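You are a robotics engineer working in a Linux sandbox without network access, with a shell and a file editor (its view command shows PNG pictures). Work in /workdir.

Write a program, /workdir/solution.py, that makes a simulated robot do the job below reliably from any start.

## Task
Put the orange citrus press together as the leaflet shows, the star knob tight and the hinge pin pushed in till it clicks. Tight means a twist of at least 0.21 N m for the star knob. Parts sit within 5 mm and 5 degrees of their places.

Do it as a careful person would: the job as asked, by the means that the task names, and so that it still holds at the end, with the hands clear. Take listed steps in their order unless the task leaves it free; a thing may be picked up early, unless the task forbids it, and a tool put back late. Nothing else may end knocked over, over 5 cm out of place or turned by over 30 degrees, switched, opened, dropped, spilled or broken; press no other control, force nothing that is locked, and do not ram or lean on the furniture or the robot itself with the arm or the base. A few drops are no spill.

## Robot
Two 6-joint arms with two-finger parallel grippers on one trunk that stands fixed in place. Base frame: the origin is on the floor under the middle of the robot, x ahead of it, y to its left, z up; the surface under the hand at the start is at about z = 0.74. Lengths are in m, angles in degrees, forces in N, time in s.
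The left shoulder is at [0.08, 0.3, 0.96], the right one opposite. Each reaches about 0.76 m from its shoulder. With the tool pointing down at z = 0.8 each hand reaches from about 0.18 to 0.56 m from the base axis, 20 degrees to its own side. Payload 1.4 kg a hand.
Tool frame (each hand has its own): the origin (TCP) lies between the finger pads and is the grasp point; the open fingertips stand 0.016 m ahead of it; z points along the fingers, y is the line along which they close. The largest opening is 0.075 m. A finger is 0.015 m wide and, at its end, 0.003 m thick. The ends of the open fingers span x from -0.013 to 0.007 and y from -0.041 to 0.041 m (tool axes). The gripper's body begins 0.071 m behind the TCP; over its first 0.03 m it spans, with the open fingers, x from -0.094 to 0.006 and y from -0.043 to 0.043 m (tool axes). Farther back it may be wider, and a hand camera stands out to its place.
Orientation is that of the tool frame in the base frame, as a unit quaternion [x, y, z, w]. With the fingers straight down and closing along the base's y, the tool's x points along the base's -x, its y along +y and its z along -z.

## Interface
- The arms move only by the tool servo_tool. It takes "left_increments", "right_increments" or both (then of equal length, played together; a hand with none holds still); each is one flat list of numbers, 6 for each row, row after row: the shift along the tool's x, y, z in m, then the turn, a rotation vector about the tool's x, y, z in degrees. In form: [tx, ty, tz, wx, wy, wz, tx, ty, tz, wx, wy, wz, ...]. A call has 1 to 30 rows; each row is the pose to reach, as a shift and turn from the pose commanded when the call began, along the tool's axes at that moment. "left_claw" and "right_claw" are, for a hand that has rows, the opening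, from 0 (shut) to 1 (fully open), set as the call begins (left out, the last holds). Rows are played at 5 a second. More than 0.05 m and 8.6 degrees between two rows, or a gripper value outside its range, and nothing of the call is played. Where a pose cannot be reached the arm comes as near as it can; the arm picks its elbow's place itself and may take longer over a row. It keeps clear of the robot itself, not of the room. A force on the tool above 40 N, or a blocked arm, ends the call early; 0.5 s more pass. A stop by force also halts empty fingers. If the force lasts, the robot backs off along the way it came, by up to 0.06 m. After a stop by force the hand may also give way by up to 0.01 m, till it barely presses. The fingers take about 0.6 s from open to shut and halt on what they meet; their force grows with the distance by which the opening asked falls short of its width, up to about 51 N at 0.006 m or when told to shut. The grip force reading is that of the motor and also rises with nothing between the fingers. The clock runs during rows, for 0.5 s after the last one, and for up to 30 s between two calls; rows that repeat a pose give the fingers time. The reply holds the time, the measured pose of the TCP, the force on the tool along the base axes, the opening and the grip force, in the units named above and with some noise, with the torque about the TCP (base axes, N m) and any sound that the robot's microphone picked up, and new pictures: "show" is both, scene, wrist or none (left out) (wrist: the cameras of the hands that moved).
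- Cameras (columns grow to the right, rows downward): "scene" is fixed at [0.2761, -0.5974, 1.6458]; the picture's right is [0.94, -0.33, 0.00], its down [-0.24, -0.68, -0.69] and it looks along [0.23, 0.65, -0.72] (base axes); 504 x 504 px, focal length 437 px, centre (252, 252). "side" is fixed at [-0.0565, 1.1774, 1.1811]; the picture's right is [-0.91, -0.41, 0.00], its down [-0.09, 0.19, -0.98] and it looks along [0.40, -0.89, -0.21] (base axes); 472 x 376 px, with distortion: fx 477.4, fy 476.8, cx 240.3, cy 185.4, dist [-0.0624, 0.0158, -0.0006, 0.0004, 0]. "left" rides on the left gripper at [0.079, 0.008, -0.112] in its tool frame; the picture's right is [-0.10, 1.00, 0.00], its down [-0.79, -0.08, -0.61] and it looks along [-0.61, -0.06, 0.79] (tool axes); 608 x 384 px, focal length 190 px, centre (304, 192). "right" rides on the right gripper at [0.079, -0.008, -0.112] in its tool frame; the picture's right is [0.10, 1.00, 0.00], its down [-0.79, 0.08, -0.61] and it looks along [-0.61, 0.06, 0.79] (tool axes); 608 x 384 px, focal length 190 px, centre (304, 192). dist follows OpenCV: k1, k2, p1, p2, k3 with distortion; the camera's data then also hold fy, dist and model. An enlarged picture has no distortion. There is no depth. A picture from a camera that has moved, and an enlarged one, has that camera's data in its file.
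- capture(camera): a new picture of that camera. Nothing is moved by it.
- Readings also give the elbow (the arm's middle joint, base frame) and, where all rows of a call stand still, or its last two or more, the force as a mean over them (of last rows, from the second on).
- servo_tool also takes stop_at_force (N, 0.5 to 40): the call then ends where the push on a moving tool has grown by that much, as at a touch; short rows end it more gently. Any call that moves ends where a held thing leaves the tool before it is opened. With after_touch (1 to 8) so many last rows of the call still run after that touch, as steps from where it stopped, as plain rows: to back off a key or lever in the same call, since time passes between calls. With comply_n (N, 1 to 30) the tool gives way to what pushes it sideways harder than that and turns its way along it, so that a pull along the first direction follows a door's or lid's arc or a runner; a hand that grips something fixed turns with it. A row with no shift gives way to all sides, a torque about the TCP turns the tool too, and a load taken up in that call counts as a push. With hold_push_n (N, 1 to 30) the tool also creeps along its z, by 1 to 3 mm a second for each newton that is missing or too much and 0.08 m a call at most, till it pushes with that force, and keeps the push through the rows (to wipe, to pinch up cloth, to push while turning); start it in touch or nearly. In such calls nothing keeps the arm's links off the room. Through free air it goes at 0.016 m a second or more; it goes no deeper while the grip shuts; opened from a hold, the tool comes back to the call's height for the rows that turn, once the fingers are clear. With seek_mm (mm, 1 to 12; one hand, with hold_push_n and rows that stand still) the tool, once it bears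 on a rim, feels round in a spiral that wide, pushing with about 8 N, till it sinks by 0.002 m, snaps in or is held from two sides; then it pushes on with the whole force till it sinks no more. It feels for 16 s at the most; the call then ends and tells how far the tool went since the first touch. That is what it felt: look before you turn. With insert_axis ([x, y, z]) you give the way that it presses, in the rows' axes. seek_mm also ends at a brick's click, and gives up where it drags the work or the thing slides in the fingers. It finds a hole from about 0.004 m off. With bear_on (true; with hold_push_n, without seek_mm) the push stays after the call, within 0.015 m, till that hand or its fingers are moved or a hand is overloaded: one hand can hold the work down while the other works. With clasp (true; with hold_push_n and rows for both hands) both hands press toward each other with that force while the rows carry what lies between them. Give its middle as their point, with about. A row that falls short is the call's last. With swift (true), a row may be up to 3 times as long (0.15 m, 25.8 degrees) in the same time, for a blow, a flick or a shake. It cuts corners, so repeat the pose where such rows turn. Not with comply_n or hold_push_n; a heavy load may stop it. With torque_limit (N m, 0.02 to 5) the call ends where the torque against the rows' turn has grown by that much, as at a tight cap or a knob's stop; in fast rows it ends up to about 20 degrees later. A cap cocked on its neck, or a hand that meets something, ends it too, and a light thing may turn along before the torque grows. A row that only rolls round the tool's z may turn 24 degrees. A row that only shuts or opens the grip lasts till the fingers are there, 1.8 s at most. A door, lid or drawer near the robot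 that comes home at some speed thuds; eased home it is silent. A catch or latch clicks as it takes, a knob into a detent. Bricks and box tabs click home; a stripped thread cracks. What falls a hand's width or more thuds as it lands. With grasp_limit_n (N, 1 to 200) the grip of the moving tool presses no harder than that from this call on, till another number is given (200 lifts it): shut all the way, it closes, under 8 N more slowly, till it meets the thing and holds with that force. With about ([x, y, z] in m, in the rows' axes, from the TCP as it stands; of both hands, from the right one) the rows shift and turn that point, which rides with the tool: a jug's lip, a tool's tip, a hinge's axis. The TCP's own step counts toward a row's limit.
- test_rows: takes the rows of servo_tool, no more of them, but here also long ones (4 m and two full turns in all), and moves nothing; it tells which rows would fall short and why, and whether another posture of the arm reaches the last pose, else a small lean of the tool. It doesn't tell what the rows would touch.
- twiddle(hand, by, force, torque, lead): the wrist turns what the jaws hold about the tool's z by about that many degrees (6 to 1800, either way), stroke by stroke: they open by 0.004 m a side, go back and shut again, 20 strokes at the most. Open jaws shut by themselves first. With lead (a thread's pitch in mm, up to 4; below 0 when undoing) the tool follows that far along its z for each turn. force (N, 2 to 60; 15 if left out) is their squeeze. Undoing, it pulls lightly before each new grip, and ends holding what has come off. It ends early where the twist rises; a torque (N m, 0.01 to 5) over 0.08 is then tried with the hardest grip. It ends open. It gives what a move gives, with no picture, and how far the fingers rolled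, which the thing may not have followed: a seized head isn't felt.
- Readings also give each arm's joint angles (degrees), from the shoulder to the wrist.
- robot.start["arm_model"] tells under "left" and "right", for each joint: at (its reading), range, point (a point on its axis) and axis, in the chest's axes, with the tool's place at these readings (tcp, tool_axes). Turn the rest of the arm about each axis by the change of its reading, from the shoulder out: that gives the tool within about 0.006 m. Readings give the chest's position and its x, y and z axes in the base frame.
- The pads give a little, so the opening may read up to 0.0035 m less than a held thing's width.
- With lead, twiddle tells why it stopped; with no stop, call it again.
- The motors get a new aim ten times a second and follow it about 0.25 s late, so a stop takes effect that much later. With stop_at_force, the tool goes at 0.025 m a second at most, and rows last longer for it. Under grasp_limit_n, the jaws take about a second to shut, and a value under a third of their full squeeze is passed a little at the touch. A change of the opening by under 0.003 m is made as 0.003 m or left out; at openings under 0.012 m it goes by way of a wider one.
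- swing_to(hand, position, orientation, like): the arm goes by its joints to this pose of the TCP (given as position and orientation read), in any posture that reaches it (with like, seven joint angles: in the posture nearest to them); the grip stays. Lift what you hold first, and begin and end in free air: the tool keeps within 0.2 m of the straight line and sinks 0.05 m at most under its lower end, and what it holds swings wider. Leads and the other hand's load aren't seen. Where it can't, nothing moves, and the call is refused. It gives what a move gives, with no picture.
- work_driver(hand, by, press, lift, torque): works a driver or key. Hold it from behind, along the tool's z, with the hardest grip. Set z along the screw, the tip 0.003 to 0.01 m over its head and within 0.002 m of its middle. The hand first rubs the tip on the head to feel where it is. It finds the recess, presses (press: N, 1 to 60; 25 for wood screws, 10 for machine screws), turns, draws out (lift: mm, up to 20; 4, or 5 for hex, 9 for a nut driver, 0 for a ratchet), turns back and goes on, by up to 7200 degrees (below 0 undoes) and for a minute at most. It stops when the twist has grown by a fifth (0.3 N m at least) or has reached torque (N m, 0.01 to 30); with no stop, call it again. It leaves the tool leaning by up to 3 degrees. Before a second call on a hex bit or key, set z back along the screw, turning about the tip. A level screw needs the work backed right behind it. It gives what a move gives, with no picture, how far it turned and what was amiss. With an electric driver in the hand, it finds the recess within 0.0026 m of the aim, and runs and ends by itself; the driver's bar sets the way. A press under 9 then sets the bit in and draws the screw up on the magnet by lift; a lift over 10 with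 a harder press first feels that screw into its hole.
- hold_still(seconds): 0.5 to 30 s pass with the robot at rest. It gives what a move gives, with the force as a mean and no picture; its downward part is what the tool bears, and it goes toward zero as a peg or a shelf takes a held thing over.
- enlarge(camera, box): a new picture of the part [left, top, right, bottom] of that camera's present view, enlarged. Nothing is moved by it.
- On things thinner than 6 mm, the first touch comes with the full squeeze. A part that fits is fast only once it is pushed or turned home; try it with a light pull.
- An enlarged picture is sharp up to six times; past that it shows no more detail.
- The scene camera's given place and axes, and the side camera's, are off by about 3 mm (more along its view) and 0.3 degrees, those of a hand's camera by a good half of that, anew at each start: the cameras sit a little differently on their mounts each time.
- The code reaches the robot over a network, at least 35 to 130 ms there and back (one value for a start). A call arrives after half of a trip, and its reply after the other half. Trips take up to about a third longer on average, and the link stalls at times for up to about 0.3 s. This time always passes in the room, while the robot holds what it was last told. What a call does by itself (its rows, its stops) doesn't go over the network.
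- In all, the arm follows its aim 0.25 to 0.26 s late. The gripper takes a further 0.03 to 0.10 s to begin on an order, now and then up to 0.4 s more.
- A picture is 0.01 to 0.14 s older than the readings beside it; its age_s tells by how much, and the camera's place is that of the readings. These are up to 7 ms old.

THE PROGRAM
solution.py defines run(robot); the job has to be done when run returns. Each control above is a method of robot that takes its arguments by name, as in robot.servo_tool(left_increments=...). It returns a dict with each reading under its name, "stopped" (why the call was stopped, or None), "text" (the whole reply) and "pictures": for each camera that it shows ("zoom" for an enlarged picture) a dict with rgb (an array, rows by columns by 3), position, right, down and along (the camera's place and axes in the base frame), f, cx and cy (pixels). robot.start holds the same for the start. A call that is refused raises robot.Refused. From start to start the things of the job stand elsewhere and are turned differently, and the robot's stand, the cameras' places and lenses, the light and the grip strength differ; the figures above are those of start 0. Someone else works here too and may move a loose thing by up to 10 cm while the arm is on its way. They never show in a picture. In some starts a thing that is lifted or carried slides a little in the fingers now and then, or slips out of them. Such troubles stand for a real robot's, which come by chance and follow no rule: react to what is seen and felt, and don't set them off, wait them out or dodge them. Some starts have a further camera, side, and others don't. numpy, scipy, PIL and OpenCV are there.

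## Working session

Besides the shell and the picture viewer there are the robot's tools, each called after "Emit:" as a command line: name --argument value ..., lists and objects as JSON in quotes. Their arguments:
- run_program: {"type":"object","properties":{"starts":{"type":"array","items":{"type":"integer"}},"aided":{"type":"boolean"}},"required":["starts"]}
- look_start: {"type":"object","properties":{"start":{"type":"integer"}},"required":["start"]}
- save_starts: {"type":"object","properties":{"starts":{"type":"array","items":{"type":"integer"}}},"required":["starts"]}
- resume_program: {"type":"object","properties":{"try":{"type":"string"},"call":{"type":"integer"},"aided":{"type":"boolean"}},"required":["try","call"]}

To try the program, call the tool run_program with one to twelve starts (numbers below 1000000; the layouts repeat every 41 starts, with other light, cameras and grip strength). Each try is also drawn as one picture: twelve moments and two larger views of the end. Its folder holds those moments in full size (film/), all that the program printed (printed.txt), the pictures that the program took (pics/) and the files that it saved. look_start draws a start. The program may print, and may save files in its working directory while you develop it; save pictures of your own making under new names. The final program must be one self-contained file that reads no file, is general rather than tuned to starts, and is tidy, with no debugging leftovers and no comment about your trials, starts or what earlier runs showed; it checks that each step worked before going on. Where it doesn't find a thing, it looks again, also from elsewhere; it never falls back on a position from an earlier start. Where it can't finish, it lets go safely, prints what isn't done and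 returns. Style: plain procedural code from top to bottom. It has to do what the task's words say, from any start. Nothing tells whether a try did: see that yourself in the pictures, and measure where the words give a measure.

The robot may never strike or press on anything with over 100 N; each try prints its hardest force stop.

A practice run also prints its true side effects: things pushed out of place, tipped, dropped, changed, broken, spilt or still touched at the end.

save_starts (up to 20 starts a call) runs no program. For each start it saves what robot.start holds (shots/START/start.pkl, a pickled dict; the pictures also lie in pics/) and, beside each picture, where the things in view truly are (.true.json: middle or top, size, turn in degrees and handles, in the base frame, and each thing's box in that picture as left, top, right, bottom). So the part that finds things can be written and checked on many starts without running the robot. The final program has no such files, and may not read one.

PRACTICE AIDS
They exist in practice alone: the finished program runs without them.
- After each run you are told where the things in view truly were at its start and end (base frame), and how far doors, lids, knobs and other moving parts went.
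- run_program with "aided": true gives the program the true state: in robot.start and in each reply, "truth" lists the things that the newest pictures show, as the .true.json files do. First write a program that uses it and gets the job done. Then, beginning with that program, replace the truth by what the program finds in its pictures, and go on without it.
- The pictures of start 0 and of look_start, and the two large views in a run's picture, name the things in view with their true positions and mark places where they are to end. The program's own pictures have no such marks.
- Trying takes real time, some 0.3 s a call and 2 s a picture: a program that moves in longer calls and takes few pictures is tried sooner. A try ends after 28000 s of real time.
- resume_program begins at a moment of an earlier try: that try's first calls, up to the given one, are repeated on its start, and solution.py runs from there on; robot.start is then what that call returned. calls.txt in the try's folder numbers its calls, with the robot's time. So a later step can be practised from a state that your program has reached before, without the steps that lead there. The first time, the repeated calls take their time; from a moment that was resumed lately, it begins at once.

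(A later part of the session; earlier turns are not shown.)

```bash
cd /workdir; cat src/a_base.py src/b_mesh.py src/c_fit.py
```

```text
import numpy as np
import cv2
from scipy.spatial import cKDTree
from scipy.spatial.transform import Rotation


# ---------------------------------------------------------------- poses

UP = np.array([0.0, 0.0, 1.0])


def rot(axis, degrees):
    """Rotation matrix about 'x', 'y', 'z' or a vector."""
    if isinstance(axis, str):
        axis = np.eye(3)['xyz'.index(axis)]
    return cv2.Rodrigues(unit(axis) * np.radians(degrees))[0]


def unit(v):
    v = np.asarray(v, float)
    return v / np.maximum(np.linalg.norm(v, axis=-1, keepdims=True), 1e-12)


def pose(R=None, p=(0, 0, 0)):
    T = np.eye(4)
    if R is not None:
        T[:3, :3] = R
    T[:3, 3] = p
    return T


def shift(x=0.0, y=0.0, z=0.0):
    return pose(None, (x, y, z))


def turn(axis, degrees):
    return pose(rot(axis, degrees))


def inv(T):
    return pose(T[:3, :3].T, -T[:3, :3].T @ T[:3, 3])


def apply(T, points):
    return np.asarray(points, float) @ T[:3, :3].T + T[:3, 3]


def carried(poses, points):
    """Points as each of many poses carries them."""
    return points @ poses[:, :3, :3].transpose(0, 2, 1) + poses[:, None, :3, 3]


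def moved(poses, by):
    poses = np.array(poses)
    poses[..., :3, 3] += by
    return poses


def rotvec(R):
    """Rotation vector in degrees."""
    return Rotation.from_matrix(R[:3, :3]).as_rotvec(degrees=True)


def from_rotvec(w):
    return cv2.Rodrigues(np.radians(np.asarray(w, float)))[0]


def gap(A, B):
    """Distance (m) and angle (degrees) between two poses."""
    return np.linalg.norm(A[:3, 3] - B[:3, 3]), np.linalg.norm(rotvec(A[:3, :3].T @ B[:3, :3]))


def blend(A, B, s):
    R = A[:3, :3] @ from_rotvec(s * rotvec(A[:3, :3].T @ B[:3, :3]))
    return pose(R, A[:3, 3] + s * (B[:3, 3] - A[:3, 3]))


def yaw_of(T):
    return np.degrees(np.arctan2(T[1, 0], T[0, 0]))


def tilt_of(T):
    return np.degrees(np.arccos(np.clip(T[2, 2], -1, 1)))


def wrap(degrees, period=360.0):
    return (degrees + period / 2) % period - period / 2


# ---------------------------------------------------------------- the arms

SHOULDER = {'left': np.array([0.06, 0.3, 0.96]), 'right': np.array([0.06, -0.3, 0.96])}
UPPER_ARM, FOREARM, WRIST_LINK, SHOULDER_OUT, ELBOW_BEND = 0.264, 0.2522, 0.074, 0.02, 13.75
WRIST_TO_TCP = np.array([0.044, 0.0, 0.1665])
JOINT_LOW = np.array([-148.0, -88, 14, -88, -88, -118])
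JOINT_HIGH = np.array([148.0, 118, 175, 88, 88, 118])


def arm_pose(hand, q):
    """Tool pose for joints (azimuth, shoulder, elbow, pitch, side swing, roll)."""
    a2, a3, pitch = np.radians([q[1], q[1] + q[2] - ELBOW_BEND, q[1] + q[2] + q[3]])
    r = SHOULDER_OUT + UPPER_ARM * np.sin(a2) + FOREARM * np.sin(a3) + WRIST_LINK * np.sin(pitch)
    h = UPPER_ARM * np.cos(a2) + FOREARM * np.cos(a3) + WRIST_LINK * np.cos(pitch)
    R = rot('z', q[0]) @ rot('y', np.degrees(pitch)) @ rot('x', q[4]) @ rot('z', q[5])
    return pose(R, SHOULDER[hand] + rot('z', q[0]) @ [r, 0, h] + R @ WRIST_TO_TCP)


def arm_joints(hand, T):
    """Joints for one or many tool poses, and the room (degrees) to the nearest limit."""
    R, p = T[..., :3, :3], T[..., :3, 3]
    w = p - R @ WRIST_TO_TCP - SHOULDER[hand]
    az = np.arctan2(w[..., 1], w[..., 0])
    c, s = np.cos(az)[..., None], np.sin(az)[..., None]
    row0, row1 = c * R[..., 0, :] + s * R[..., 1, :], c * R[..., 1, :] - s * R[..., 0, :]
    swing = -np.arcsin(np.clip(row1[..., 2], -1, 1))
    pitch = np.arctan2(row0[..., 2], R[..., 2, 2]) % (2 * np.pi)
    roll = np.arctan2(row1[..., 0], row1[..., 1])
    r = np.hypot(w[..., 0], w[..., 1]) - SHOULDER_OUT - WRIST_LINK * np.sin(pitch)
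    h = w[..., 2] - WRIST_LINK * np.cos(pitch)
    cos_bend = (r * r + h * h - UPPER_ARM ** 2 - FOREARM ** 2) / (2 * UPPER_ARM * FOREARM)
    bend = np.arccos(np.clip(cos_bend, -1, 1))
    a2 = np.arctan2(r, h) - np.arctan2(FOREARM * np.sin(bend), UPPER_ARM + FOREARM * np.cos(bend))
    a3 = bend + np.radians(ELBOW_BEND)
    q = np.degrees(np.stack([az, a2, a3, pitch - a2 - a3, swing, roll], -1))
    return q, joint_room(q) - 100 * np.maximum(cos_bend - 1, 0)


def joint_room(q):
    """Degrees to the nearest joint limit; a nearly straight elbow counts as one."""
    return np.minimum(np.minimum(q - JOINT_LOW, JOINT_HIGH - q).min(-1), 0.5 * (q[..., 2] - JOINT_LOW[2]) - 5)


# ---------------------------------------------------------------- meshes

AIR, ORANGE, BLACK, STEEL, GREY, HIDING = range(6)


def circle(r, z, n=32, x=0.0):
    a = np.arange(n) * 2 * np.pi / n
    return np.stack([x + r * np.cos(a), r * np.sin(a), np.full(n, float(z))], 1)


def oblong(x0, x1, half, z, corner=0.0, n=1):
    """Outline of a rectangle whose corners are rounded in n steps."""
    out = []
    for k, (x, y) in enumerate([(x1, half), (x0, half), (x0, -half), (x1, -half)]):
        mid = np.array([x, y]) - corner * np.array([(1, 1), (-1, 1), (-1, -1), (1, -1)][k])
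        for a in (k + (np.arange(n + 1) / n if corner else np.zeros(1))) * np.pi / 2:
            out.append([mid[0] + corner * np.cos(a), mid[1] + corner * np.sin(a), z])
    return np.array(out, float)


def square(half, z, corner=0.0, n=1):
    return oblong(-half, half, half, z, corner, n)


def lobed(r, depth, lobes, z, n):
    ring = circle(1.0, z, n)
    ring[:, :2] *= (r - depth * (1 - np.cos(lobes * np.arange(n) * 2 * np.pi / n)) / 2)[:, None]
    return ring


def loft(rings, material, hollow=False, place=None, sharp=40.0):
    """A solid through outlines (mm): capped at both ends, or closed in itself when hollow."""
    n, m = len(rings[0]), len(rings)
    V = np.concatenate(list(rings) + [rings[0].mean(0)[None], rings[-1].mean(0)[None]]) / 1000
    i = np.arange(n)
    j = (i + 1) % n
    F = []
    for k in range(m if hollow else m - 1):
        a, b = k * n, (k + 1) % m * n
        F += [np.stack([a + i, a + j, b + j], 1), np.stack([a + i, b + j, b + i], 1)]
    if not hollow:
        a = (m - 1) * n
        F += [np.stack([j, i, np.full(n, m * n)], 1), np.stack([a + i, a + j, np.full(n, m * n + 1)], 1)]
    F = np.concatenate(F)
    if place is not None:
        V = apply(place, V)
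    if np.linalg.det(V[F]).sum() < 0:
        F = F[:, ::-1]
    return V, F, material, sharp


def lathe(profile, material, hollow=False, place=None, n=32, x=0.0, sharp=40.0):
    return loft([circle(r, z, n, x) for r, z in profile], material, hollow, place, sharp)


def slab(outline_xz, y0, y1, material):
    """A side outline drawn out along y."""
    o = np.array(outline_xz, float)
    return loft([np.stack([o[:, 0], np.full(len(o), y), o[:, 1]], 1) for y in (y0, y1)], material)


def mesh(*solids):
    """Joins solids and lists their edges with the two faces at each."""
    first = np.cumsum([0] + [len(s[0]) for s in solids])
    V = np.concatenate([s[0] for s in solids])
    F = np.concatenate([s[1] + k for s, k in zip(solids, first)])
    material, limit = (np.concatenate([np.full(len(s[1]), s[k]) for s in solids]) for k in (2, 3))
    N = unit(np.cross(V[F[:, 1]] - V[F[:, 0]], V[F[:, 2]] - V[F[:, 0]]))
    E = np.sort(np.concatenate([F[:, [0, 1]], F[:, [1, 2]], F[:, [2, 0]]]), 1)
    order = np.lexsort(E.T)
    E, faces = E[order][::2], (order % len(F)).reshape(-1, 2)
    bend = np.degrees(np.arccos(np.clip((N[faces[:, 0]] * N[faces[:, 1]]).sum(1), -1, 1)))
    keep = bend > 0.5
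    return dict(V=V, F=F, N=N, material=material, E=E[keep], faces=faces[keep],
                sharp=(bend > limit[faces[:, 0]])[keep])


def cloud(m, spacing):
    """Points all over the surface of a mesh."""
    a, b, c = m['V'][m['F']].transpose(1, 0, 2)
    area = np.linalg.norm(np.cross(b - a, c - a), axis=1) / 2
    dice = np.random.default_rng(0)
    k = dice.choice(len(area), int(6 * area.sum() / spacing ** 2), p=area / area.sum())
    w = dice.dirichlet([1, 1, 1], len(k))
    points = np.vstack([m['V'], w[:, :1] * a[k] + w[:, 1:2] * b[k] + w[:, 2:] * c[k]])
    return points[np.unique(np.round(points / spacing), axis=0, return_index=True)[1]]


# ---------------------------------------------------------------- pictures and edges

def layers_of(rgb, blur=0.8):
    """Redness, brightness and warmth, on log scales."""
    r, g, b = cv2.split(cv2.GaussianBlur(rgb.astype(np.float32), (0, 0), blur))
    return cv2.merge([np.log((r + 14) / (g + 14)), np.log((r + g + b) / 3 + 22), np.log((r + 20) / (b + 20))])


def as_view(picture):
    """A picture with its camera."""
    rgb = picture['rgb']
    f, cx, cy = picture['f'], picture['cx'] - 0.5, picture['cy'] - 0.5
    if picture.get('dist') is not None:
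        K = np.array([[f, 0, cx], [0, picture.get('fy', f), cy], [0, 0, 1]])
        rgb = cv2.undistort(rgb, K, np.array(picture['dist'], float), None,
                            np.array([[f, 0, cx], [0, f, cy], [0, 0, 1]]))
    axes = Rotation.from_matrix(np.array([picture['right'], picture['down'], picture['along']]).T).as_matrix()
    return dict(rgb=rgb, layers=layers_of(rgb), f=f, centre=np.array([cx, cy]), size=np.array(rgb.shape[1::-1]),
                camera=pose(axes, picture['position']))


def project(view, P):
    """Pixels of points given in the camera's frame."""
    return view['centre'] + view['f'] * P[..., :2] / np.maximum(P[..., 2:], 1e-3)


def facing(bodies):
    """The triangles of (mesh, pose in the camera's frame) pairs that face the camera, set up for rays."""
    sides, planes, materials, owners = [], [], [], []
    for k, (m, T) in enumerate(bodies):
        V, N = apply(T, m['V']), m['N'] @ T[:3, :3].T
        d = (N * V[m['F'][:, 0]]).sum(1)
        front = d < -1e-7
        a, b, c = V[m['F'][front]].transpose(1, 0, 2)
        sides.append(unit(np.stack([np.cross(b, a), np.cross(c, b), np.cross(a, c)])))
        planes.append(N[front] / d[front, None])
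        materials.append(m['material'][front])
        owners.append(np.full(front.sum(), k))
    return (np.concatenate(sides, 1).astype(np.float32), np.concatenate(planes).astype(np.float32),
            np.concatenate(materials), np.concatenate(owners))


def cast(triangles, rays):
    """Depth, material, normal and owner of what each ray (x, y, 1) meets first."""
    sides, planes, materials, owners = triangles
    rays = rays.astype(np.float32)
    inside = np.minimum(np.minimum(rays @ sides[0].T, rays @ sides[1].T), rays @ sides[2].T) > -1e-7
    nearness = (rays @ planes.T) * inside
    hit = nearness.argmax(1)
    best = nearness[np.arange(len(rays)), hit]
    met = best > 1e-3
    return (1 / np.maximum(best, 1e-3), np.where(met, materials[hit], AIR), unit(planes[hit]),
            np.where(met, owners[hit], -1))


def outline(view, m, T, others=(), count=400, clip=True):
    """Points on the visible edges of a mesh at pose T in the camera's frame, with what lies to either side."""
    V, N = apply(T, m['V']), m['N'] @ T[:3, :3].T
    front = ((N * V[m['F'][:, 0]]).sum(1) < 0)[m['faces']]
    E = m['E'][(front[:, 0] != front[:, 1]) | (m['sharp'] & front.any(1))]
    E = E[(V[E, 2] > 0.02).all(1)]
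    ends = project(view, V[E])
    length = np.linalg.norm(ends[:, 1] - ends[:, 0], axis=1)
    if clip:
        length = length * ((ends.max(1) > 0) & (ends.min(1) < view['size'])).all(1)
    total = np.concatenate([[0], np.cumsum(length)])
    if total[-1] < 20:
        return None
    spacing = max(total[-1] / (2 * count), 1.5)
    along = np.arange(spacing / 2, total[-1], spacing)
    k = np.searchsorted(total, along) - 1
    t = ((along - total[k]) / length[k])[:, None]
    P = V[E[k, 0]] * (1 - t) + V[E[k, 1]] * t
    tangent = unit(ends[k, 1] - ends[k, 0])
    normal = np.stack([-tangent[:, 1], tangent[:, 0]], 1)
    triangles = facing([(m, T)] + list(others))
    rays = P / P[:, 2:]
    keep = cast(triangles, rays)[0] > P[:, 2] - 0.0008
    if clip:
        uv = project(view, P)
        keep &= ((uv > 4) & (uv < view['size'] - 5)).all(1)
    if keep.sum() < 8:
        return None
    k, P, normal, rays = k[keep], P[keep], normal[keep], rays[keep]
    step = np.pad(normal, ((0, 0), (0, 1))) * np.maximum(0.8 / view['f'], 0.0003 / P[:, 2:])
    (d0, m0, n0, o0), (d1, m1, n1, o1) = cast(triangles, rays - step), cast(triangles, rays + step)
    keep = (m0 != m1) | ((n0 * n1).sum(1) < 0.85) | (np.abs(d0 - d1) > 0.006)
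    keep &= ((o0 == 0) | (o1 == 0)) & (m0 != HIDING) & (m1 != HIDING) & ((m0 != AIR) | (m1 != AIR))
    dark0, dark1 = m0 == BLACK, m1 == BLACK
    keep &= ~(dark0 & dark1)
    red = (m1 == ORANGE).astype(int) - (m0 == ORANGE) + ((m0 == GREY) & (m1 == AIR)) - ((m1 == GREY) & (m0 == AIR))
    bright = np.where(red == 0, dark0.astype(int) - dark1, 0)
    if keep.sum() < 8:
        return None
    found = dict(points=apply(inv(T), P), normal=normal, red=red, bright=bright,
                 weight=np.where((m0 == m1) & (m0 == ORANGE), 0.5, 1.0), edge=E[k])
    return {key: value[keep] for key, value in found.items()}


def edge_strength(slope, red, bright):
    """How well slopes (last axis: redness, brightness, warmth) suit each kind of edge; 1 is a fair edge."""
    plain = np.hypot(slope[..., 1], 0.8 * slope[..., 2]) / 0.035
    return np.maximum(np.where(red != 0, red * slope[..., 0] / 0.04,
                               np.where(bright != 0, bright * slope[..., 1] / 0.07, plain)), 0)


def edge_candidates(view, samples, T, reach, keep=4):
    """The strongest picture edges along each sample's normal: offsets in pixels, and their worth."""
    uv, normal = project(view, apply(T, samples['points'])), samples['normal']
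    stride = max(1.0, reach / 24)
    steps = np.arange(-np.ceil(reach / stride) - 2, np.ceil(reach / stride) + 3) * stride
    tangent = normal[:, ::-1] * [1, -1]
    layers = view['layers'] if stride < 1.3 else cv2.GaussianBlur(view['layers'], (0, 0), 0.5 * stride)
    profile = 0
    for side in (-1.5, 0, 1.5):
        grid = ((uv + side * stride * tangent)[:, None] + steps[:, None] * normal[:, None]).astype(np.float32)
        profile = profile + cv2.remap(layers, grid, None, cv2.INTER_LINEAR, borderMode=cv2.BORDER_REPLICATE) / 3
    g = edge_strength((profile[:, 2:] - profile[:, :-2]) / 2, samples['red'][:, None], samples['bright'][:, None])
    a, b, c = g[:, :-2], g[:, 1:-1], g[:, 2:]
    peaks = np.where((b > a) & (b >= c) & (b > 0.3), b, 0)
    offset = steps[2:-2] + stride * np.clip(0.5 * (a - c) / np.minimum(a - 2 * b + c, -1e-6), -0.5, 0.5)
    best = np.argsort(-peaks, 1)[:, :keep]
    peaks, offset = np.take_along_axis(peaks, best, 1), np.take_along_axis(offset, best, 1)
    worth = peaks ** 2 / (peaks ** 2 + 0.6) * np.sqrt(peaks / np.maximum(peaks[:, :1], 1e-6))
    return (uv * normal).sum(1)[:, None] + offset, worth


def nudge(T, x):
    """T moved by x: a shift (m) and a turn (radians), both in its own frame."""
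    return T @ pose(cv2.Rodrigues(np.array(x[3:], float))[0], x[:3])


def offset_of(T0, T):
    D = inv(T0) @ T
    return np.concatenate([D[:3, 3], np.radians(rotvec(D))])


def edge_jacobian(view, samples, T):
    """Each sample's place along its normal (pixels), and how that changes with a nudge of T."""
    P, n = apply(T, samples['points']), samples['normal']
    g = np.concatenate([n, -(n * P[:, :2]).sum(1, keepdims=True) / P[:, 2:]], 1) * view['f'] / P[:, 2:]
    g = g @ T[:3, :3]
    return (project(view, P) * n).sum(1), np.concatenate([g, np.cross(samples['points'], g)], 1)


def weigh_edges(miss, worth, sigma):
    """Blends each sample's candidates by their distance: its likely miss and its weight."""
    w = worth * np.exp(-0.5 * (miss / sigma) ** 2)
    total = w.sum(1)
    return (w * miss).sum(1) / np.maximum(total, 1e-9), total / (total + 0.25)


def fit_edges(view, m, T0, covariance, others=(), reach=0.008, start=None, count=400):
    """Fits a mesh to a picture, from a guess T0 in the camera's frame with its covariance.

    Gives the pose, the information that the picture holds about it, and the share of the edges that were met."""
    T = T0 if start is None else start
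    prior = np.linalg.inv(covariance)
    per_metre = view['f'] / max(apply(T, m['V'].mean(0))[2], 0.05)
    finest = max(0.9, 0.00025 * per_metre)
    span = max(reach * per_metre, 4 * finest)
    while True:
        samples = outline(view, m, T, others, count)
        if samples is None:
            return T0, np.zeros((6, 6)), 0.0
        found, worth = edge_candidates(view, samples, T, span)
        independent = min(1.0, 40 / len(found))
        for sigma in np.geomspace(span / 2, max(span / 6, finest), 6):
            place, J = edge_jacobian(view, samples, T)
            miss, w = weigh_edges(found - place[:, None], worth, sigma)
            w = w * samples['weight'] * independent / max(0.5 * sigma, 0.8 * finest) ** 2
            information = (J.T * w) @ J
            T = nudge(T, np.linalg.solve(information + prior, (J.T * w) @ miss - prior @ offset_of(T0, T)))
        if span <= 4 * finest:
            break
        span = max(span / 2.2, 4 * finest)
    place = edge_jacobian(view, samples, T)[0]
    met = (worth * np.exp(-0.5 * ((found - place[:, None]) / (1.5 * finest)) ** 2)).max(1)
    return T, information, float((met * samples['weight']).sum() / samples['weight'].sum())
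```

```bash
cd /workdir; cat src/c_match.py src/d_parts.py
```

```text
# ---------------------------------------------------------------- templates

def cue_maps(rgb):
    """For each pixel, 0 to 255: three kinds of edge in eight directions, then one map for each material's colour."""
    layers = layers_of(rgb, 0.6)
    gx, gy = (cv2.Sobel(layers, -1, *d, scale=1 / 8) for d in ((1, 0), (0, 1)))
    slopes = [gx * np.float32(np.cos(a)) + gy * np.float32(np.sin(a)) for a in np.arange(8) * np.pi / 4]
    maps = []
    for red, bright in ((1, 0), (0, 1), (0, 0)):
        g = [edge_strength(slope, red, bright) for slope in slopes]
        for k in range(8):
            pure = np.maximum(g[k] - 0.8 * np.maximum(g[k - 2], g[k - 6]), 0) ** 2
            maps.append(cv2.dilate(pure / (pure + 0.7), np.ones((3, 3))))
    return (255 * np.array(maps + colour_maps(layers))).astype(np.uint8)


def colour_maps(layers):
    redness, brightness, warmth = cv2.split(layers)
    dark = np.clip((np.percentile(brightness, 70) - brightness - 0.35) / 0.3, 0, 1)
    orange = np.clip((redness - 0.42) / 0.18, 0, 1)
    grey = np.clip((0.27 - redness) / 0.12, 0, 1) * np.clip((0.65 - warmth) / 0.25, 0, 1)
    return [0 * dark, orange, dark * (1 - orange), 0.5 * (1 - orange + grey), grey * (1 - dark)]


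def template(view, m, T, others=(), clip=True, edges=70, patches=26):
    """Points of a mesh, seen at T, at which a picture should show an edge or a colour. None if too little is seen."""
    samples = outline(view, m, T, others, 2 * edges, clip)
    if samples is None:
        return None
    P = apply(T, m['shell'])
    depth, material, normal, owner = cast(facing([(m, T)] + list(others)), P / P[:, 2:])
    seen = (owner == 0) & (depth > P[:, 2] - 0.001) & (np.abs((normal * unit(P)).sum(1)) > 0.3)
    if clip:
        seen &= ((project(view, P) > 0) & (project(view, P) < view['size'])).all(1)
    if not seen.any():
        return None
    e = np.linspace(0, len(samples['red']) - 1, edges).astype(int)
    c = np.nonzero(seen)[0][np.linspace(0, seen.sum() - 1, patches).astype(int)]
    red, bright = samples['red'][e], samples['bright'][e]
    tangent = unit(np.diff(m['V'][samples['edge'][e]], axis=1)[:, 0]) * np.where(red + bright < 0, -1, 1)[:, None]
    return dict(points=np.vstack([samples['points'][e], m['shell'][c]]), tangent=np.pad(tangent, ((0, patches), (0, 0))),
                first=np.concatenate([np.select([red != 0, bright != 0], [0, 8], 16), 24 + material[c]]))


def match(view, maps, templates, poses, reach, stride):
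    """Scores (0 to 1) of templates at poses in the camera's frame, each shifted by up to reach pixels either way."""
    points, tangent, first = (np.array([t[key] for t in templates]) for key in ('points', 'tangent', 'first'))
    uv = project(view, carried(poses, points))
    along = project(view, carried(poses, points + 0.001 * tangent)) - uv
    direction = np.round(np.arctan2(along[..., 0], -along[..., 1]) * 4 / np.pi).astype(int) % 8
    channel = np.where(first < 24, first + direction, first)
    n = int(np.ceil(reach / stride)) * stride
    windows = np.lib.stride_tricks.sliding_window_view(maps, (2 * n + 1,) * 2, (1, 2))[..., ::stride, ::stride]
    corner = np.clip(np.round(uv).astype(int) - n, 0, np.array(windows.shape[2:0:-1]) - 1)
    total = windows[channel, corner[..., 1], corner[..., 0]].sum(1, dtype=np.uint16)
    return total / (255.0 * first.shape[1]), np.arange(-n, n + 1, stride)


def resampled(view, scale, border):
    """The cue maps of a view at another scale, in a blank border, and the lens that goes with them."""
    rgb = cv2.resize(view['rgb'], None, fx=scale, fy=scale, interpolation=cv2.INTER_AREA if scale < 1 else cv2.INTER_CUBIC)
    maps = np.pad(cue_maps(rgb), ((0, 0), (border, border), (border, border)), constant_values=70)
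    return dict(f=view['f'] * scale, centre=(view['centre'] + 0.5) * scale - 0.5 + border), maps


def likely_starts(view, m, T0, S, others, count):
    """The poses around T0, within the covariance S, at which a mesh best suits the picture at a coarse scale."""
    shape = template(view, m, T0, others)
    if shape is None:
        return []
    middle = shape['points'].mean(0)
    depth = max(apply(T0, middle)[2], 0.05)
    J = np.hstack([T0[:3, :3], T0[:3, :3] @ np.cross(middle, np.eye(3))])
    ray = apply(T0, middle) / depth
    across = np.array([[1, 0, -ray[0]], [0, 1, -ray[1]]]) @ J
    C = across @ S @ across.T
    pixel = np.clip(np.ptp(m['V'], axis=0).max() / 80, 0.0007, 0.0013)
    reach = int(np.clip(3.5 * np.sqrt(np.diag(C).max()) / pixel, 3, 40))
    lens, maps = resampled(view, depth / view['f'] / pixel, 2 * reach + 4)
    gain = S @ across.T @ np.linalg.inv(C)
    draws = np.random.default_rng(1).multivariate_normal(np.zeros(6), S, 60) * np.linspace(0, 1.5, 60)[:, None]
    draws -= draws @ across.T @ gain.T
    scores, steps = match(lens, maps, [shape], np.array([nudge(T0, x) for x in draws]), reach, 1)
    shifts = pixel * np.stack(np.meshgrid(steps, steps), -1)
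    scores -= 0.004 * (shifts @ np.linalg.inv(C) * shifts).sum(-1)
    scores -= 0.002 * (draws @ np.linalg.inv(S) * draws).sum(1)[:, None, None]
    starts = []
    for _ in range(count):
        k, v, u = np.unravel_index(scores.argmax(), scores.shape)
        starts.append(moved(nudge(T0, draws[k]), [*shifts[v, u], 0]))
        scores[k] = 0
        scores[:, max(v - 1, 0):v + 2, max(u - 1, 0):u + 2] -= 0.03
    return starts


# ---------------------------------------------------------------- the parts (outlines in mm)

ALONG_X, ALONG_Y = turn('y', 90), turn('x', -90)


def fork_ear(y0, y1):
    a = np.radians(np.linspace(-90, 90, 11))
    outer = np.vstack([[15, 11], np.stack([30 + 10.4 * np.cos(a), 21.3 + 10.4 * np.sin(a)], 1), [15, 31.6], [15, 21.3]])
    a = np.concatenate([[-2.4], a, [2.4, np.pi]])
    inner = np.stack([30 + 4.2 * np.cos(a), 21.3 + 4.2 * np.sin(a)], 1)
    return loft([np.stack([o[:, 0], np.full(len(o), y), o[:, 1]], 1)
                 for o, y in ((outer, y0), (outer, y1), (inner, y1), (inner, y0))], ORANGE, hollow=True)


def stand_foot(inset, z):
    return oblong(-33 + inset, 148.7 - inset, 57.9 - inset, z, 39.6 - inset, 6)


def stud_hole(z):
    return circle(4.6, z, 16) @ rot('z', -11.25)


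FOOT = [loft([stand_foot(2.5, 3), stand_foot(0, 5.5), stand_foot(0, 12.6), stand_foot(1.3, 15.6), stand_foot(4.3, 17)],
             ORANGE, sharp=60),
        lathe([(36.2, 17), (36.2, 17.5)], BLACK, x=85),
        loft([square(23.7, 17, 5, 3), square(17, 30, 4, 3), square(16.8, 46, 3, 3)], ORANGE)]
MESH = {
    'stand base': mesh(*FOOT),
    'stand': mesh(
        *FOOT,
        loft([square(9.8, 46), square(9.8, 196.6), square(8.2, 200)], STEEL, sharp=20),
        loft([square(16, 105.7, 1.5), square(16, 112, 1.5)], STEEL),
        lathe([(3.7, 200), (3.7, 218), (2.2, 220)], STEEL, n=12, sharp=60)),
    'ring': mesh(
        loft([square(16.5, 0, 4, 3), square(16.5, 36, 4, 3), square(10.2, 36, 0.01, 3), square(10.2, 0, 0.01, 3)],
             ORANGE, hollow=True),
        lathe([(49.2, 0), (49.2, 11.6), (41.1, 11.6), (41.1, 0)], ORANGE, hollow=True, n=48, x=85),
        slab([(15.5, 0.6), (37.3, 0.6), (37.3, 10.1), (15.5, 30.2)], -6.8, 6.8, ORANGE)),
    'funnel': mesh(
        lathe([(15.6, 0), (15.6, 8), (39.5, 20.5), (39.5, 32.5), (47, 32.5), (47, 50), (45, 50), (45, 35), (37.7, 35),
               (37.7, 23), (14.1, 9), (14.1, 0)], STEEL, hollow=True, n=40)),
    'cone': mesh(
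        lathe([(43, 1.7), (43, 2)], STEEL, n=48),
        lathe([(24.6, 2), (24.2, 13.5), (20.6, 21.5), (15.3, 29.5), (6.9, 36.5), (1, 41)], STEEL, n=24, sharp=100),
        *[loft([oblong(28.3, 39, 1.2, 1.9), oblong(28.3, 39, 1.2, 2.02)], BLACK, place=turn('z', 15 * k))
          for k in range(24)]),
    'head': mesh(
        loft([square(16.1, 0, 2.6, 3), square(16.1, 28.3, 2.6, 3)], ORANGE),
        loft([square(16.5, 28.3, 1, 3), square(16.5, 36, 1, 3), stud_hole(36), stud_hole(28.3)], ORANGE, hollow=True),
        fork_ear(6.6, 14.6), fork_ear(-14.6, -6.6),
        loft([oblong(15, 39, 14.5, 0), oblong(15, 39, 14.5, 9.5)], ORANGE)),
    'knob': mesh(
        loft([lobed(15.5, 2.6, 6, 9.2, 36), lobed(15.9, 2.6, 6, 9.6, 36), lobed(15.9, 2.6, 6, 20.4, 36),
              lobed(13.3, 2.6, 6, 23, 36)], BLACK),
        lathe([(9.8, 0), (9.8, 9.2)], BLACK, n=20)),
    'lever': mesh(
        lathe([(10.4, -6), (10.4, 6), (4.1, 6), (4.1, -6)], ORANGE, hollow=True, place=ALONG_Y, n=20),
        loft([oblong(5.5, 132.5, 5.6, -6.9), oblong(5.5, 132.5, 5.6, 7.1)], ORANGE),
        lathe([(9.3, 131.4), (10.4, 132.5), (11.1, 187.2), (7.6, 190.8)], BLACK, place=ALONG_X, n=16, sharp=60),
        lathe([(37.5, -62), (35.6, -52), (32.5, -42), (27.4, -32), (17.7, -22), (5.2, -15.8), (5.2, -6.9)], STEEL,
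              n=24, x=55)),
    'pin': mesh(
        loft([circle(10.1, -21.5, 6), circle(11.1, -20.5, 6), circle(11.1, -1, 6), circle(10.1, 0, 6)], BLACK,
             place=ALONG_X @ turn('z', 30)),
        lathe([(3.6, 0), (3.6, 30), (1.3, 36.8)], STEEL, place=ALONG_X, n=12, sharp=60)),
    'board': mesh(loft([oblong(-150, 150, 180, 0), oblong(-150, 150, 180, 9)], GREY)),
}
PARTS = ('stand', 'ring', 'funnel', 'cone', 'head', 'knob', 'lever', 'pin')
TITLE = dict(stand='stand', ring='ring arm', funnel='funnel', cone='reamer cone', head='fork head', knob='star knob',
             lever='lever', pin='hinge pin', board='board')
SURFACE = {name: cloud(MESH[name], 0.003) for name in PARTS}
MESH = {name: dict(m, shell=cloud(m, 0.012 if np.ptp(m['V']) > 0.07 else 0.007)) for name, m in MESH.items()}
TABLE, BOARD_TOP = 0.74, 0.749

# The turns that leave a part looking the same.
SYMMETRY = {name: np.eye(4)[None] for name in MESH}
SYMMETRY.update({name: np.array([turn(axis, 360 * k / n) for k in range(n)])
                 for name, axis, n in (('funnel', 'z', 24), ('cone', 'z', 24), ('knob', 'z', 6), ('pin', 'x', 6))})

# Where each part belongs in the stand's frame, and from how far off it goes there in a straight line.
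PLACE = dict(ring=shift(0, 0, 0.112), funnel=shift(0.085, 0, 0.091), cone=shift(0.085, 0, 0.126),
             head=shift(0, 0, 0.172), knob=shift(0, 0, 0.208), lever=shift(0.03, 0, 0.1933),
             pin=shift(0.03, -0.0146, 0.1933) @ turn('z', 90))
ENTRY = dict(ring=(0, 0, 0.113), funnel=(0, 0, 0.04), cone=(0, 0, 0.022), head=(0, 0, 0.053), knob=(0, 0, 0.017),
             lever=(0, 0, 0.043), pin=(0, -0.042, 0))

# How a part can lie: turned from upright about its x and then its y. The usual ways come first.
RESTS = dict(stand=[(0, 0)], board=[(0, 0)], ring=[(0, 0), (180, 11.6)], funnel=[(0, 0), (0, 41), (180, 0)],
             cone=[(0, 0), (0, 132)], head=[(0, 0), (90, 0), (-90, 0), (0, -90), (180, 0)],
             knob=[(0, 0), (90, 0), (180, 0), (65, 0)],
             lever=[(0, 0), (0, 34), (112, 0), (-112, 0)], pin=[(0, 0), (0, 14), (0, -90)])


def rest_pose(name, rest):
    """A part lying in that way, with its middle over the origin and its lowest point at z = 0."""
    T = turn('y', rest[1]) @ turn('x', rest[0])
    V = apply(T, MESH[name]['V'])
    middle = (V.min(0) + V.max(0)) / 2
    return shift(-middle[0], -middle[1], 0 if rest == (0, 0) and name in ('stand', 'cone') else -V[:, 2].min()) @ T


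# ---------------------------------------------------------------- the gripper (mm, tool frame)

# Along a finger: z, the x of its sloping back, and its thickness. Its front is at x = 7.
FINGER = np.array([(16, -13, 3), (-8, -35, 9), (-28, -55, 19), (-42, -75, 25), (-62, -94, 25)], float)
PALM = -47


def finger(side, width, grow=0.0):
    half = 500 * width
    rings = [np.array([(x, side * y, z + (grow if z > 0 else 0)) for x, y in (
        (7 + grow, half - grow), (back - grow, half - grow), (back - grow, half + thick + grow),
        (7 + grow, half + thick + grow))]) for z, back, thick in FINGER]
    return loft(rings, HIDING)


def gripper_body():
    return [loft([oblong(-95, 7, 44, PALM), oblong(-95, 7, 44, -82)], HIDING),
            lathe([(33, -82), (33, -190)], HIDING, n=8, x=-44)]


def gripper_mesh(width):
    return mesh(finger(1, width, 0.7), finger(-1, width, 0.7), *gripper_body())


def gripper_points():
    """Points on the shut gripper, the side to which each moves as it opens, and the margin that each wants."""
    fine, coarse = cloud(mesh(finger(1, 0)), 0.004), cloud(mesh(finger(1, 0)), 0.014)
    one = np.vstack([fine[fine[:, 2] > 0.002], coarse[coarse[:, 2] < 0]])
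    body = cloud(mesh(gripper_body()[0], loft([oblong(68, 99, 20, -102), oblong(68, 99, 20, -136)], HIDING),
                      loft([oblong(-10, 68, 6, -114), oblong(-10, 68, 6, -126)], HIDING)), 0.022)
    points = np.vstack([one, one * [1, -1, 1], body])
    side = np.repeat([1, -1, 0], [len(one), len(one), len(body)])
    return points, side, np.interp(points[:, 2], [-0.11, -0.08, -0.02, 0.002], [0.012, 0.003, 0.0015, 0])


GRIPPER = gripper_points()
```

```bash
cd /workdir; cat src/e_world.py src/f_look.py src/g_search.py
```

```text
# ---------------------------------------------------------------- what is believed, and how firmly
# One Kalman filter holds the arms' joint errors, what else sets each hand off its reading, the cameras' mounts
# and the parts. Each pose is kept in the frame of what carries it: the room (None), a hand or the stand.

HANDS = ('left', 'right')
UNKNOWNS = [hand + what for hand in HANDS for what in (' joints', '', ' camera')] + ['scene camera', 'board', *PARTS]
SLOT = {name: slice(6 * k, 6 * k + 6) for k, name in enumerate(UNKNOWNS)}
world = {}


def spread(metres, degrees):
    return np.diag(np.concatenate([np.broadcast_to(metres, 3), np.radians(np.broadcast_to(degrees, 3))]) ** 2)


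def in_axes_of(T, covariance):
    R = np.kron(np.eye(2), T[:3, :3])
    return R.T @ covariance @ R


FLEX = spread(0.0014, 0.3)


def believe(name, value, covariance, on=None):
    P = world['P']
    P[SLOT[name]], P[:, SLOT[name]] = 0, 0
    P[SLOT[name], SLOT[name]] = covariance
    world['value'][name], world['on'][name] = value, on


def doubt(name, covariance):
    world['P'][SLOT[name], SLOT[name]] += covariance


def forget(name):
    world['value'].pop(name, None)
    world['on'].pop(name, None)


def known(name):
    return name in world['value']


def where(name, value=None):
    """The pose of a hand, camera or part in the base frame."""
    value = value or world['value']
    if name is None:
        return np.eye(4)
    if name in HANDS:
        return arm_pose(name, world['joints'][name] + np.degrees(value[name + ' joints'])) @ value[name]
    return where(world['on'][name], value) @ value[name]


def bearers(name):
    if name is None:
        return []
    return [name, name + ' joints'] if name in HANDS else [name] + bearers(world['on'][name])


def changed(name, value, x):
    return value + x if name.endswith('joints') else nudge(value, x)


def relation(frame, name):
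    """The pose of a thing in a frame, and how it changes with each unknown."""
    T = inv(where(frame)) @ where(name)
    H = np.zeros((6, len(world['P'])))
    for key in set(bearers(frame)) ^ set(bearers(name)):
        for k, x in enumerate(1e-4 * np.eye(6)):
            value = {**world['value'], key: changed(key, world['value'][key], x)}
            H[:, SLOT[key].start + k] = offset_of(T, inv(where(frame, value)) @ where(name, value)) / 1e-4
    return T, H


def absorb(H, S, offset, information):
    """Takes in that a relation, expected with covariance S, turned out to lie at this offset."""
    gain = np.linalg.solve(S, H @ world['P']).T
    x = gain @ offset
    P = world['P'] - gain @ (S - np.linalg.inv(np.linalg.inv(S) + information)) @ gain.T
    world['P'] = (P + P.T) / 2
    for name, value in world['value'].items():
        world['value'][name] = changed(name, value, x[SLOT[name]])


def note_reading(hand, reading):
    """Takes in where a hand reads. The farther its arm went, the less is known of its flex."""
    q = arm_joints(hand, reading)[0]
    went = np.linalg.norm(q - world['joints'].get(hand, q))
    world['reading'][hand], world['joints'][hand] = reading, q
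    if went > 0.3:
        kept = np.exp(-went / 150)
        world['value'][hand] = blend(np.eye(4), world['value'][hand], kept)
        world['P'][SLOT[hand]] *= kept
        world['P'][:, SLOT[hand]] *= kept
        doubt(hand, (1 - kept ** 2) * FLEX)


def note(reply):
    world['reply'] = reply
    for hand in HANDS:
        note_reading(hand, pose(Rotation.from_quat(reply[hand + '_orientation']).as_matrix(), reply[hand + '_position']))
    return reply


def reading_for(hand, T):
    """The reading at which the hand truly is at T."""
    q = arm_joints(hand, T @ inv(world['value'][hand]))[0]
    return arm_pose(hand, q - np.degrees(world['value'][hand + ' joints']))


def opening(hand):
    return world['reply'][hand + '_gripper_width']


def held_by(hand):
    return next((name for name in PARTS if world['on'].get(name) == hand), None)


def begin(robot):
    world.clear()
    world.update(robot=robot, P=np.zeros((6 * len(UNKNOWNS),) * 2), value={}, on={}, reading={}, joints={}, lens={},
                 tried=[])
    note(robot.start)
    for camera in ('scene',) + HANDS:
        view = as_view(robot.start['pictures'][camera])
        world['lens'][camera] = {key: view[key] for key in ('f', 'centre', 'size')}
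        if camera == 'scene':
            believe('scene camera', view['camera'], spread((0.002, 0.002, 0.005), 0.25))
        else:
            believe(camera + ' joints', np.zeros(6), np.eye(6) * np.radians(1.3) ** 2)
            believe(camera, np.eye(4), FLEX)
            world['lens'][camera]['mount'] = mount = inv(world['reading'][camera]) @ view['camera']
            believe(camera + ' camera', mount, spread(0.0011, 0.13), camera)


# ---------------------------------------------------------------- looking at things

def photograph(camera, points, margin=0.01):
    """An enlarged picture that takes in these points of the base frame, or None if they are out of view."""
    lens = world['lens'][camera]
    P = apply(inv(where(camera + ' camera')), points)
    P = P[P[:, 2] > 0.03]
    if not len(P):
        return None
    uv, pad = project(lens, P), margin * lens['f'] / P[:, 2:]
    low, high = np.maximum((uv - pad).min(0), 0), np.minimum((uv + pad).max(0), lens['size'])
    if (high - low < 4).any():
        return None
    half = lens['size'] * np.clip(((high - low) / lens['size']).max(), 1 / 6, 1) / 2
    middle = np.clip((low + high) / 2, half, lens['size'] - half)
    box = [int(round(v)) for v in (*(middle - half), *(middle + half))]
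    return enlarged(camera, box)


def enlarged(camera, box):
    view = as_view(world['robot'].enlarge(camera=camera, box=box)['pictures']['zoom'])
    view['frame'] = camera + ' camera'
    if camera in HANDS:
        note_reading(camera, view['camera'] @ inv(world['lens'][camera]['mount']))
    return view


def arm_links(hand, q):
    """Points along the arm's links, from the shoulder to the gripper's motor, for one or many postures."""
    az, a2, a3, pitch = np.radians([q[..., 0], q[..., 1], q[..., 1] + q[..., 2] - ELBOW_BEND, q[..., 1:4].sum(-1)])
    flat = np.stack([np.cos(az), np.sin(az), 0 * az], -1)
    points = [SHOULDER[hand] + SHOULDER_OUT * flat]
    for length, a, n in ((UPPER_ARM, a2, 4), (FOREARM, a3, 6), (WRIST_LINK, pitch, 2)):
        for _ in range(n):
            points.append(points[-1] + length / n * (np.sin(a)[..., None] * flat + np.cos(a)[..., None] * UP))
    return np.stack(points, -2)


def arm_bodies(hand):
    """An arm as meshes with their poses, for what it hides."""
    links = arm_links(hand, world['joints'][hand])[[0, 4, 10, 12]]
    solids = []
    for a, b in zip(links, links[1:]):
        along = Rotation.align_vectors([b - a], [UP])[0].as_matrix()
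        length = 1000 * np.linalg.norm(b - a)
        solids.append(lathe([(48, -30), (48, length + 30)], HIDING, place=pose(along, a), n=6))
    return [(gripper_mesh(opening(hand)), where(hand)), (mesh(*solids), np.eye(4))]


def in_front(view, name):
    """The bodies that may hide a part or lie behind it, with their poses in the camera's frame."""
    to_camera = inv(where(view['frame']))
    bodies = [(MESH[other], where(other)) for other in PARTS if other != name and known(other)]
    for hand in HANDS:
        bodies += arm_bodies(hand)[:1 if view['frame'].startswith(hand) else 2]
    own = project(view, apply(to_camera @ where(name), MESH[name]['V']))
    low, high = np.maximum(own.min(0) - 20, 0), np.minimum(own.max(0) + 20, view['size'])
    near = []
    for m, T in bodies:
        uv = project(view, apply(to_camera @ T, m['V']))
        if (uv.max(0) > low).all() and (uv.min(0) < high).all():
            near.append((m, to_camera @ T))
    return near


def best_fit(view, name, T0, S, others, tries):
    """The best of several fits, begun at the expected pose and at poses drawn around it."""
    lever_arm = np.abs(MESH[name]['V']).max() / 2
    size = np.sqrt(np.diag(S)[:3].max() + np.diag(S)[3:].min() * lever_arm ** 2)
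    draws = np.random.default_rng(1).multivariate_normal(np.zeros(6), S, tries // 2)
    best, best_worth = None, -np.inf
    for x in [np.zeros(6), *draws, *-draws]:
        fit = fit_edges(view, MESH[name], T0, S, others, np.clip(2.5 * size, 0.002, 0.008), nudge(T0, x), 250)
        d = offset_of(T0, fit[0])
        worth = fit[2] - 0.004 * d @ np.linalg.solve(S, d)
        if worth > best_worth:
            best, best_worth = fit, worth
    return best


def measure(view, name, unless=None, least=0.5):
    """Fits a part to a picture and learns from it. With unless, the part may have shifted by that covariance."""
    if view is None or not known(name):
        return False
    T0, H = relation(view['frame'], name)
    others = in_front(view, name)
    own_error = in_axes_of(T0, spread((0.00015, 0.00015, 0.003 * abs(T0[2, 3])), 0.15))
    S = H @ world['P'] @ H.T + own_error
    T, information, score = best_fit(view, name, T0, S, others, 4 if np.diag(S)[:3].max() > 0.002 ** 2 else 2)
    if unless is not None:
        loose = best_fit(view, name, T0, S + unless, others, 8 if score > 0.7 else 24)
        if loose[2] > max(score + 0.06, least):
            doubt(name, unless)
            S, (T, information, score) = S + unless, loose
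    if score >= least:
        absorb(H, S, offset_of(T0, T), information)
    world['seen'] = score
    return score >= least


def corners(name):
    return apply(where(name), MESH[name]['shell'])


# ---------------------------------------------------------------- searching

PLAN_PIXEL = 0.0014
AREA = np.array([(0.15, -0.52), (0.76, 0.46)])
TEMPLATES = {}


def plan_view(views, area):
    """Pictures from one camera, joined and redrawn as if it looked straight down on the table."""
    eye = where(views[0]['frame'])
    size = np.ceil((area[1] - area[0])[::-1] / PLAN_PIXEL).astype(int)
    plan = dict(camera=pose(np.array([[0, -1, 0], [-1, 0, 0], [0, 0, -1.0]]), eye[:3, 3]), size=size,
                f=(eye[2, 3] - BOARD_TOP) / PLAN_PIXEL, centre=(area[1] - eye[:2, 3])[::-1] / PLAN_PIXEL)
    u, v = np.meshgrid(np.arange(size[0]), np.arange(size[1]))
    P = apply(inv(eye), np.stack([area[1, 0] - PLAN_PIXEL * v, area[1, 1] - PLAN_PIXEL * u, BOARD_TOP + 0 * u], -1))
    total, weight = np.zeros((*u.shape, 3), np.float32), np.zeros(u.shape, np.float32)
    for view in views:
        uv = project(view, P).astype(np.float32)
        inside = np.clip(np.minimum(uv, view['size'] - 1 - uv).min(-1), 0, 15) * (P[..., 2] > 0.02)
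        blur = max(0.3, 0.3 * PLAN_PIXEL * view['f'] / np.median(P[..., 2].clip(0.1)))
        total += inside[..., None] * cv2.remap(cv2.GaussianBlur(view['rgb'], (0, 0), blur), uv, None, cv2.INTER_CUBIC)
        weight += inside
    plan['seen'] = weight > 0
    rgb = total / np.maximum(weight, 1e-3)[..., None]
    rgb[~plan['seen']] = np.median(rgb[plan['seen']], 0) if plan['seen'].any() else 0
    plan.update(rgb=rgb, layers=layers_of(rgb, 0.6), area=area)
    plan['lens'], plan['maps'] = resampled(plan, 1, 150)
    return plan


def template_from(name, rest, azimuth, elevation):
    """The template of a part that lies in a given way, for a direction of view."""
    key = name, rest, round(azimuth / 15) % 24, round(elevation / 12)
    if key not in TEMPLATES:
        eye = turn('z', 15 * key[2]) @ turn('y', -90 - 12 * key[3]) @ shift(0, 0, -0.7)
        m = MESH.get(name + ' base', MESH[name])
        TEMPLATES[key] = template(dict(f=1000, centre=np.zeros(2)), m, inv(eye) @ rest_pose(name, rest), clip=False)
    return TEMPLATES[key]


def candidates(plan, name, rests, count):
    """The poses on the table at which a part's templates match a plan view best."""
    eye, to_camera = plan['camera'][:3, 3], inv(plan['camera'])
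    tile = min(0.14 * (eye[2] - TABLE), 0.11)
    radius = np.ptp(MESH[name]['V'], axis=0)[:2].max() / 2
    colour = dict(knob=BLACK, pin=BLACK, funnel=STEEL, cone=STEEL, board=GREY).get(name, ORANGE)
    hint = cv2.blur(plan['maps'][24 + colour, 150:-150, 150:-150] * plan['seen'], (6, 6)) > 170
    near_hint = cv2.distanceTransform(np.uint8(~hint), cv2.DIST_L2, 3) * PLAN_PIXEL
    found = []
    for rest in rests:
        lie = rest_pose(name, rest)
        height = min(apply(lie, MESH[name]['V'])[:, 2].max(), 0.07) / 2 * (name != 'stand')
        period = 360 / len(SYMMETRY[name]) if rest in ((0, 0), (180, 0)) and name != 'pin' else 360
        yaws = np.arange(0, period, 15 if name == 'funnel' else 4 if name == 'cone' and period < 360 else 0.36 / radius)
        level = TABLE if name in ('stand', 'board') else BOARD_TOP
        turned = np.array([turn('z', yaw) @ lie for yaw in yaws])
        for x in np.arange(plan['area'][0, 0] + tile / 2, plan['area'][1, 0], tile):
            for y in np.arange(plan['area'][0, 1] + tile / 2, plan['area'][1, 1], tile):
                u, v = np.clip(project(plan, apply(to_camera, [x, y, level + height])), 0, plan['size'] - 1).astype(int)
                sight = eye - (x, y, level)
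                elevation = np.degrees(np.arcsin(unit(sight)[2]))
                if near_hint[v, u] > 0.7 * (tile + radius) or elevation < 22:
                    continue
                azimuth = np.degrees(np.arctan2(sight[1], sight[0]))
                shapes = [template_from(name, rest, azimuth - yaw, elevation) for yaw in yaws]
                poses = moved(turned, (x, y, level))
                pixel = PLAN_PIXEL * (eye[2] - level - height) / (eye[2] - BOARD_TOP)
                scores, steps = match(plan['lens'], plan['maps'], shapes, to_camera @ poses, tile / 2 / pixel, 2)
                for _ in range(2):
                    k, v, u = np.unravel_index(scores.argmax(), scores.shape)
                    found.append((scores[k, v, u], moved(poses[k], -pixel * np.array([steps[v], steps[u], 0]))))
                    scores[k, max(v - 3, 0):v + 4, max(u - 3, 0):u + 4] = 0
    found.sort(key=lambda f: -f[0])
    best = []
    for score, T in found:
        if len(best) < count and not overlaps(name, T) and all(gap(T, B)[0] > 0.012 or gap(T, B)[1] > 25 for B in best):
            best.append(T)
    return best


def overlaps(name, T):
    """Whether a part at T would take up the room of another one."""
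    if name == 'board':
        return False
    near = obstacles(name).query(apply(T, MESH[name]['shell']), distance_upper_bound=0.005)[0]
    return np.isfinite(near).mean() > 0.12


def resting(name, T, metres=0.004, degrees=5):
    """How surely a part is at T, given that it lies there."""
    if name in ('stand', 'board'):
        return in_axes_of(T, spread((metres, metres, 0.0005), (0.15, 0.15, degrees / 2)))
    feet = apply(T, MESH[name]['shell'])
    on_board = over_board(feet[feet[:, 2] < feet[:, 2].min() + 0.012], -0.005)
    level = known('board') and on_board.all() and (tilt_of(T) < 4 or tilt_of(T) > 176)
    tip = 6 if not level else 1.5
    return in_axes_of(T, spread((metres, metres, 0.0015 if level else 0.004), (tip, tip, degrees)))


def colour_match(view, m, T, others):
    """The share of a mesh's visible surface that has its colour in the picture."""
    shape = template(view, m, T, others, patches=60)
    if shape is None:
        return 0.0
    patch = shape['first'] >= 24
    u, v = np.clip(project(view, apply(T, shape['points'][patch])), 0, view['size'] - 1).astype(int).T
    if 'colours' not in view:
        view['colours'] = np.array(colour_maps(view['layers']))
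    return float(view['colours'][shape['first'][patch] - 24, v, u].mean())


def search(views, plan, name, rests):
    """The best pose for a part in pictures from one camera, and its score."""
    to_camera, best = inv(where(views[0]['frame'])), (0.0, None)
    for T in candidates(plan, name, rests, 8):
        if name not in ('stand', 'board'):
            T = moved(T, (floor_at(apply(T, MESH[name]['V'].mean(0))) - BOARD_TOP)
                      * (T[:3, 3] - plan['camera'][:3, 3]) / (T[2, 3] - plan['camera'][2, 3]))
        P = apply(to_camera @ T, MESH[name]['shell'])
        view = max(views, key=lambda v: np.minimum(np.minimum(project(v, P), v['size'] - project(v, P)).min(1), 20).mean())
        view, C = (plan, inv(plan['camera'])) if name == 'board' else (view, to_camera)
        inside = ((project(view, apply(C @ T, MESH[name]['shell'])) - view['size'] / 2) ** 2 < view['size'] ** 2 / 4).all(1)
        fitted, _, score = fit_edges(view, MESH[name], C @ T, resting(name, T), (), 0.005, count=200)
        score *= (0.4 + 0.6 * colour_match(view, MESH[name], fitted, ())) * min(1.0, 1.6 * inside.mean())
        if score > best[0]:
            best = (score, inv(C) @ fitted)
    return best
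```

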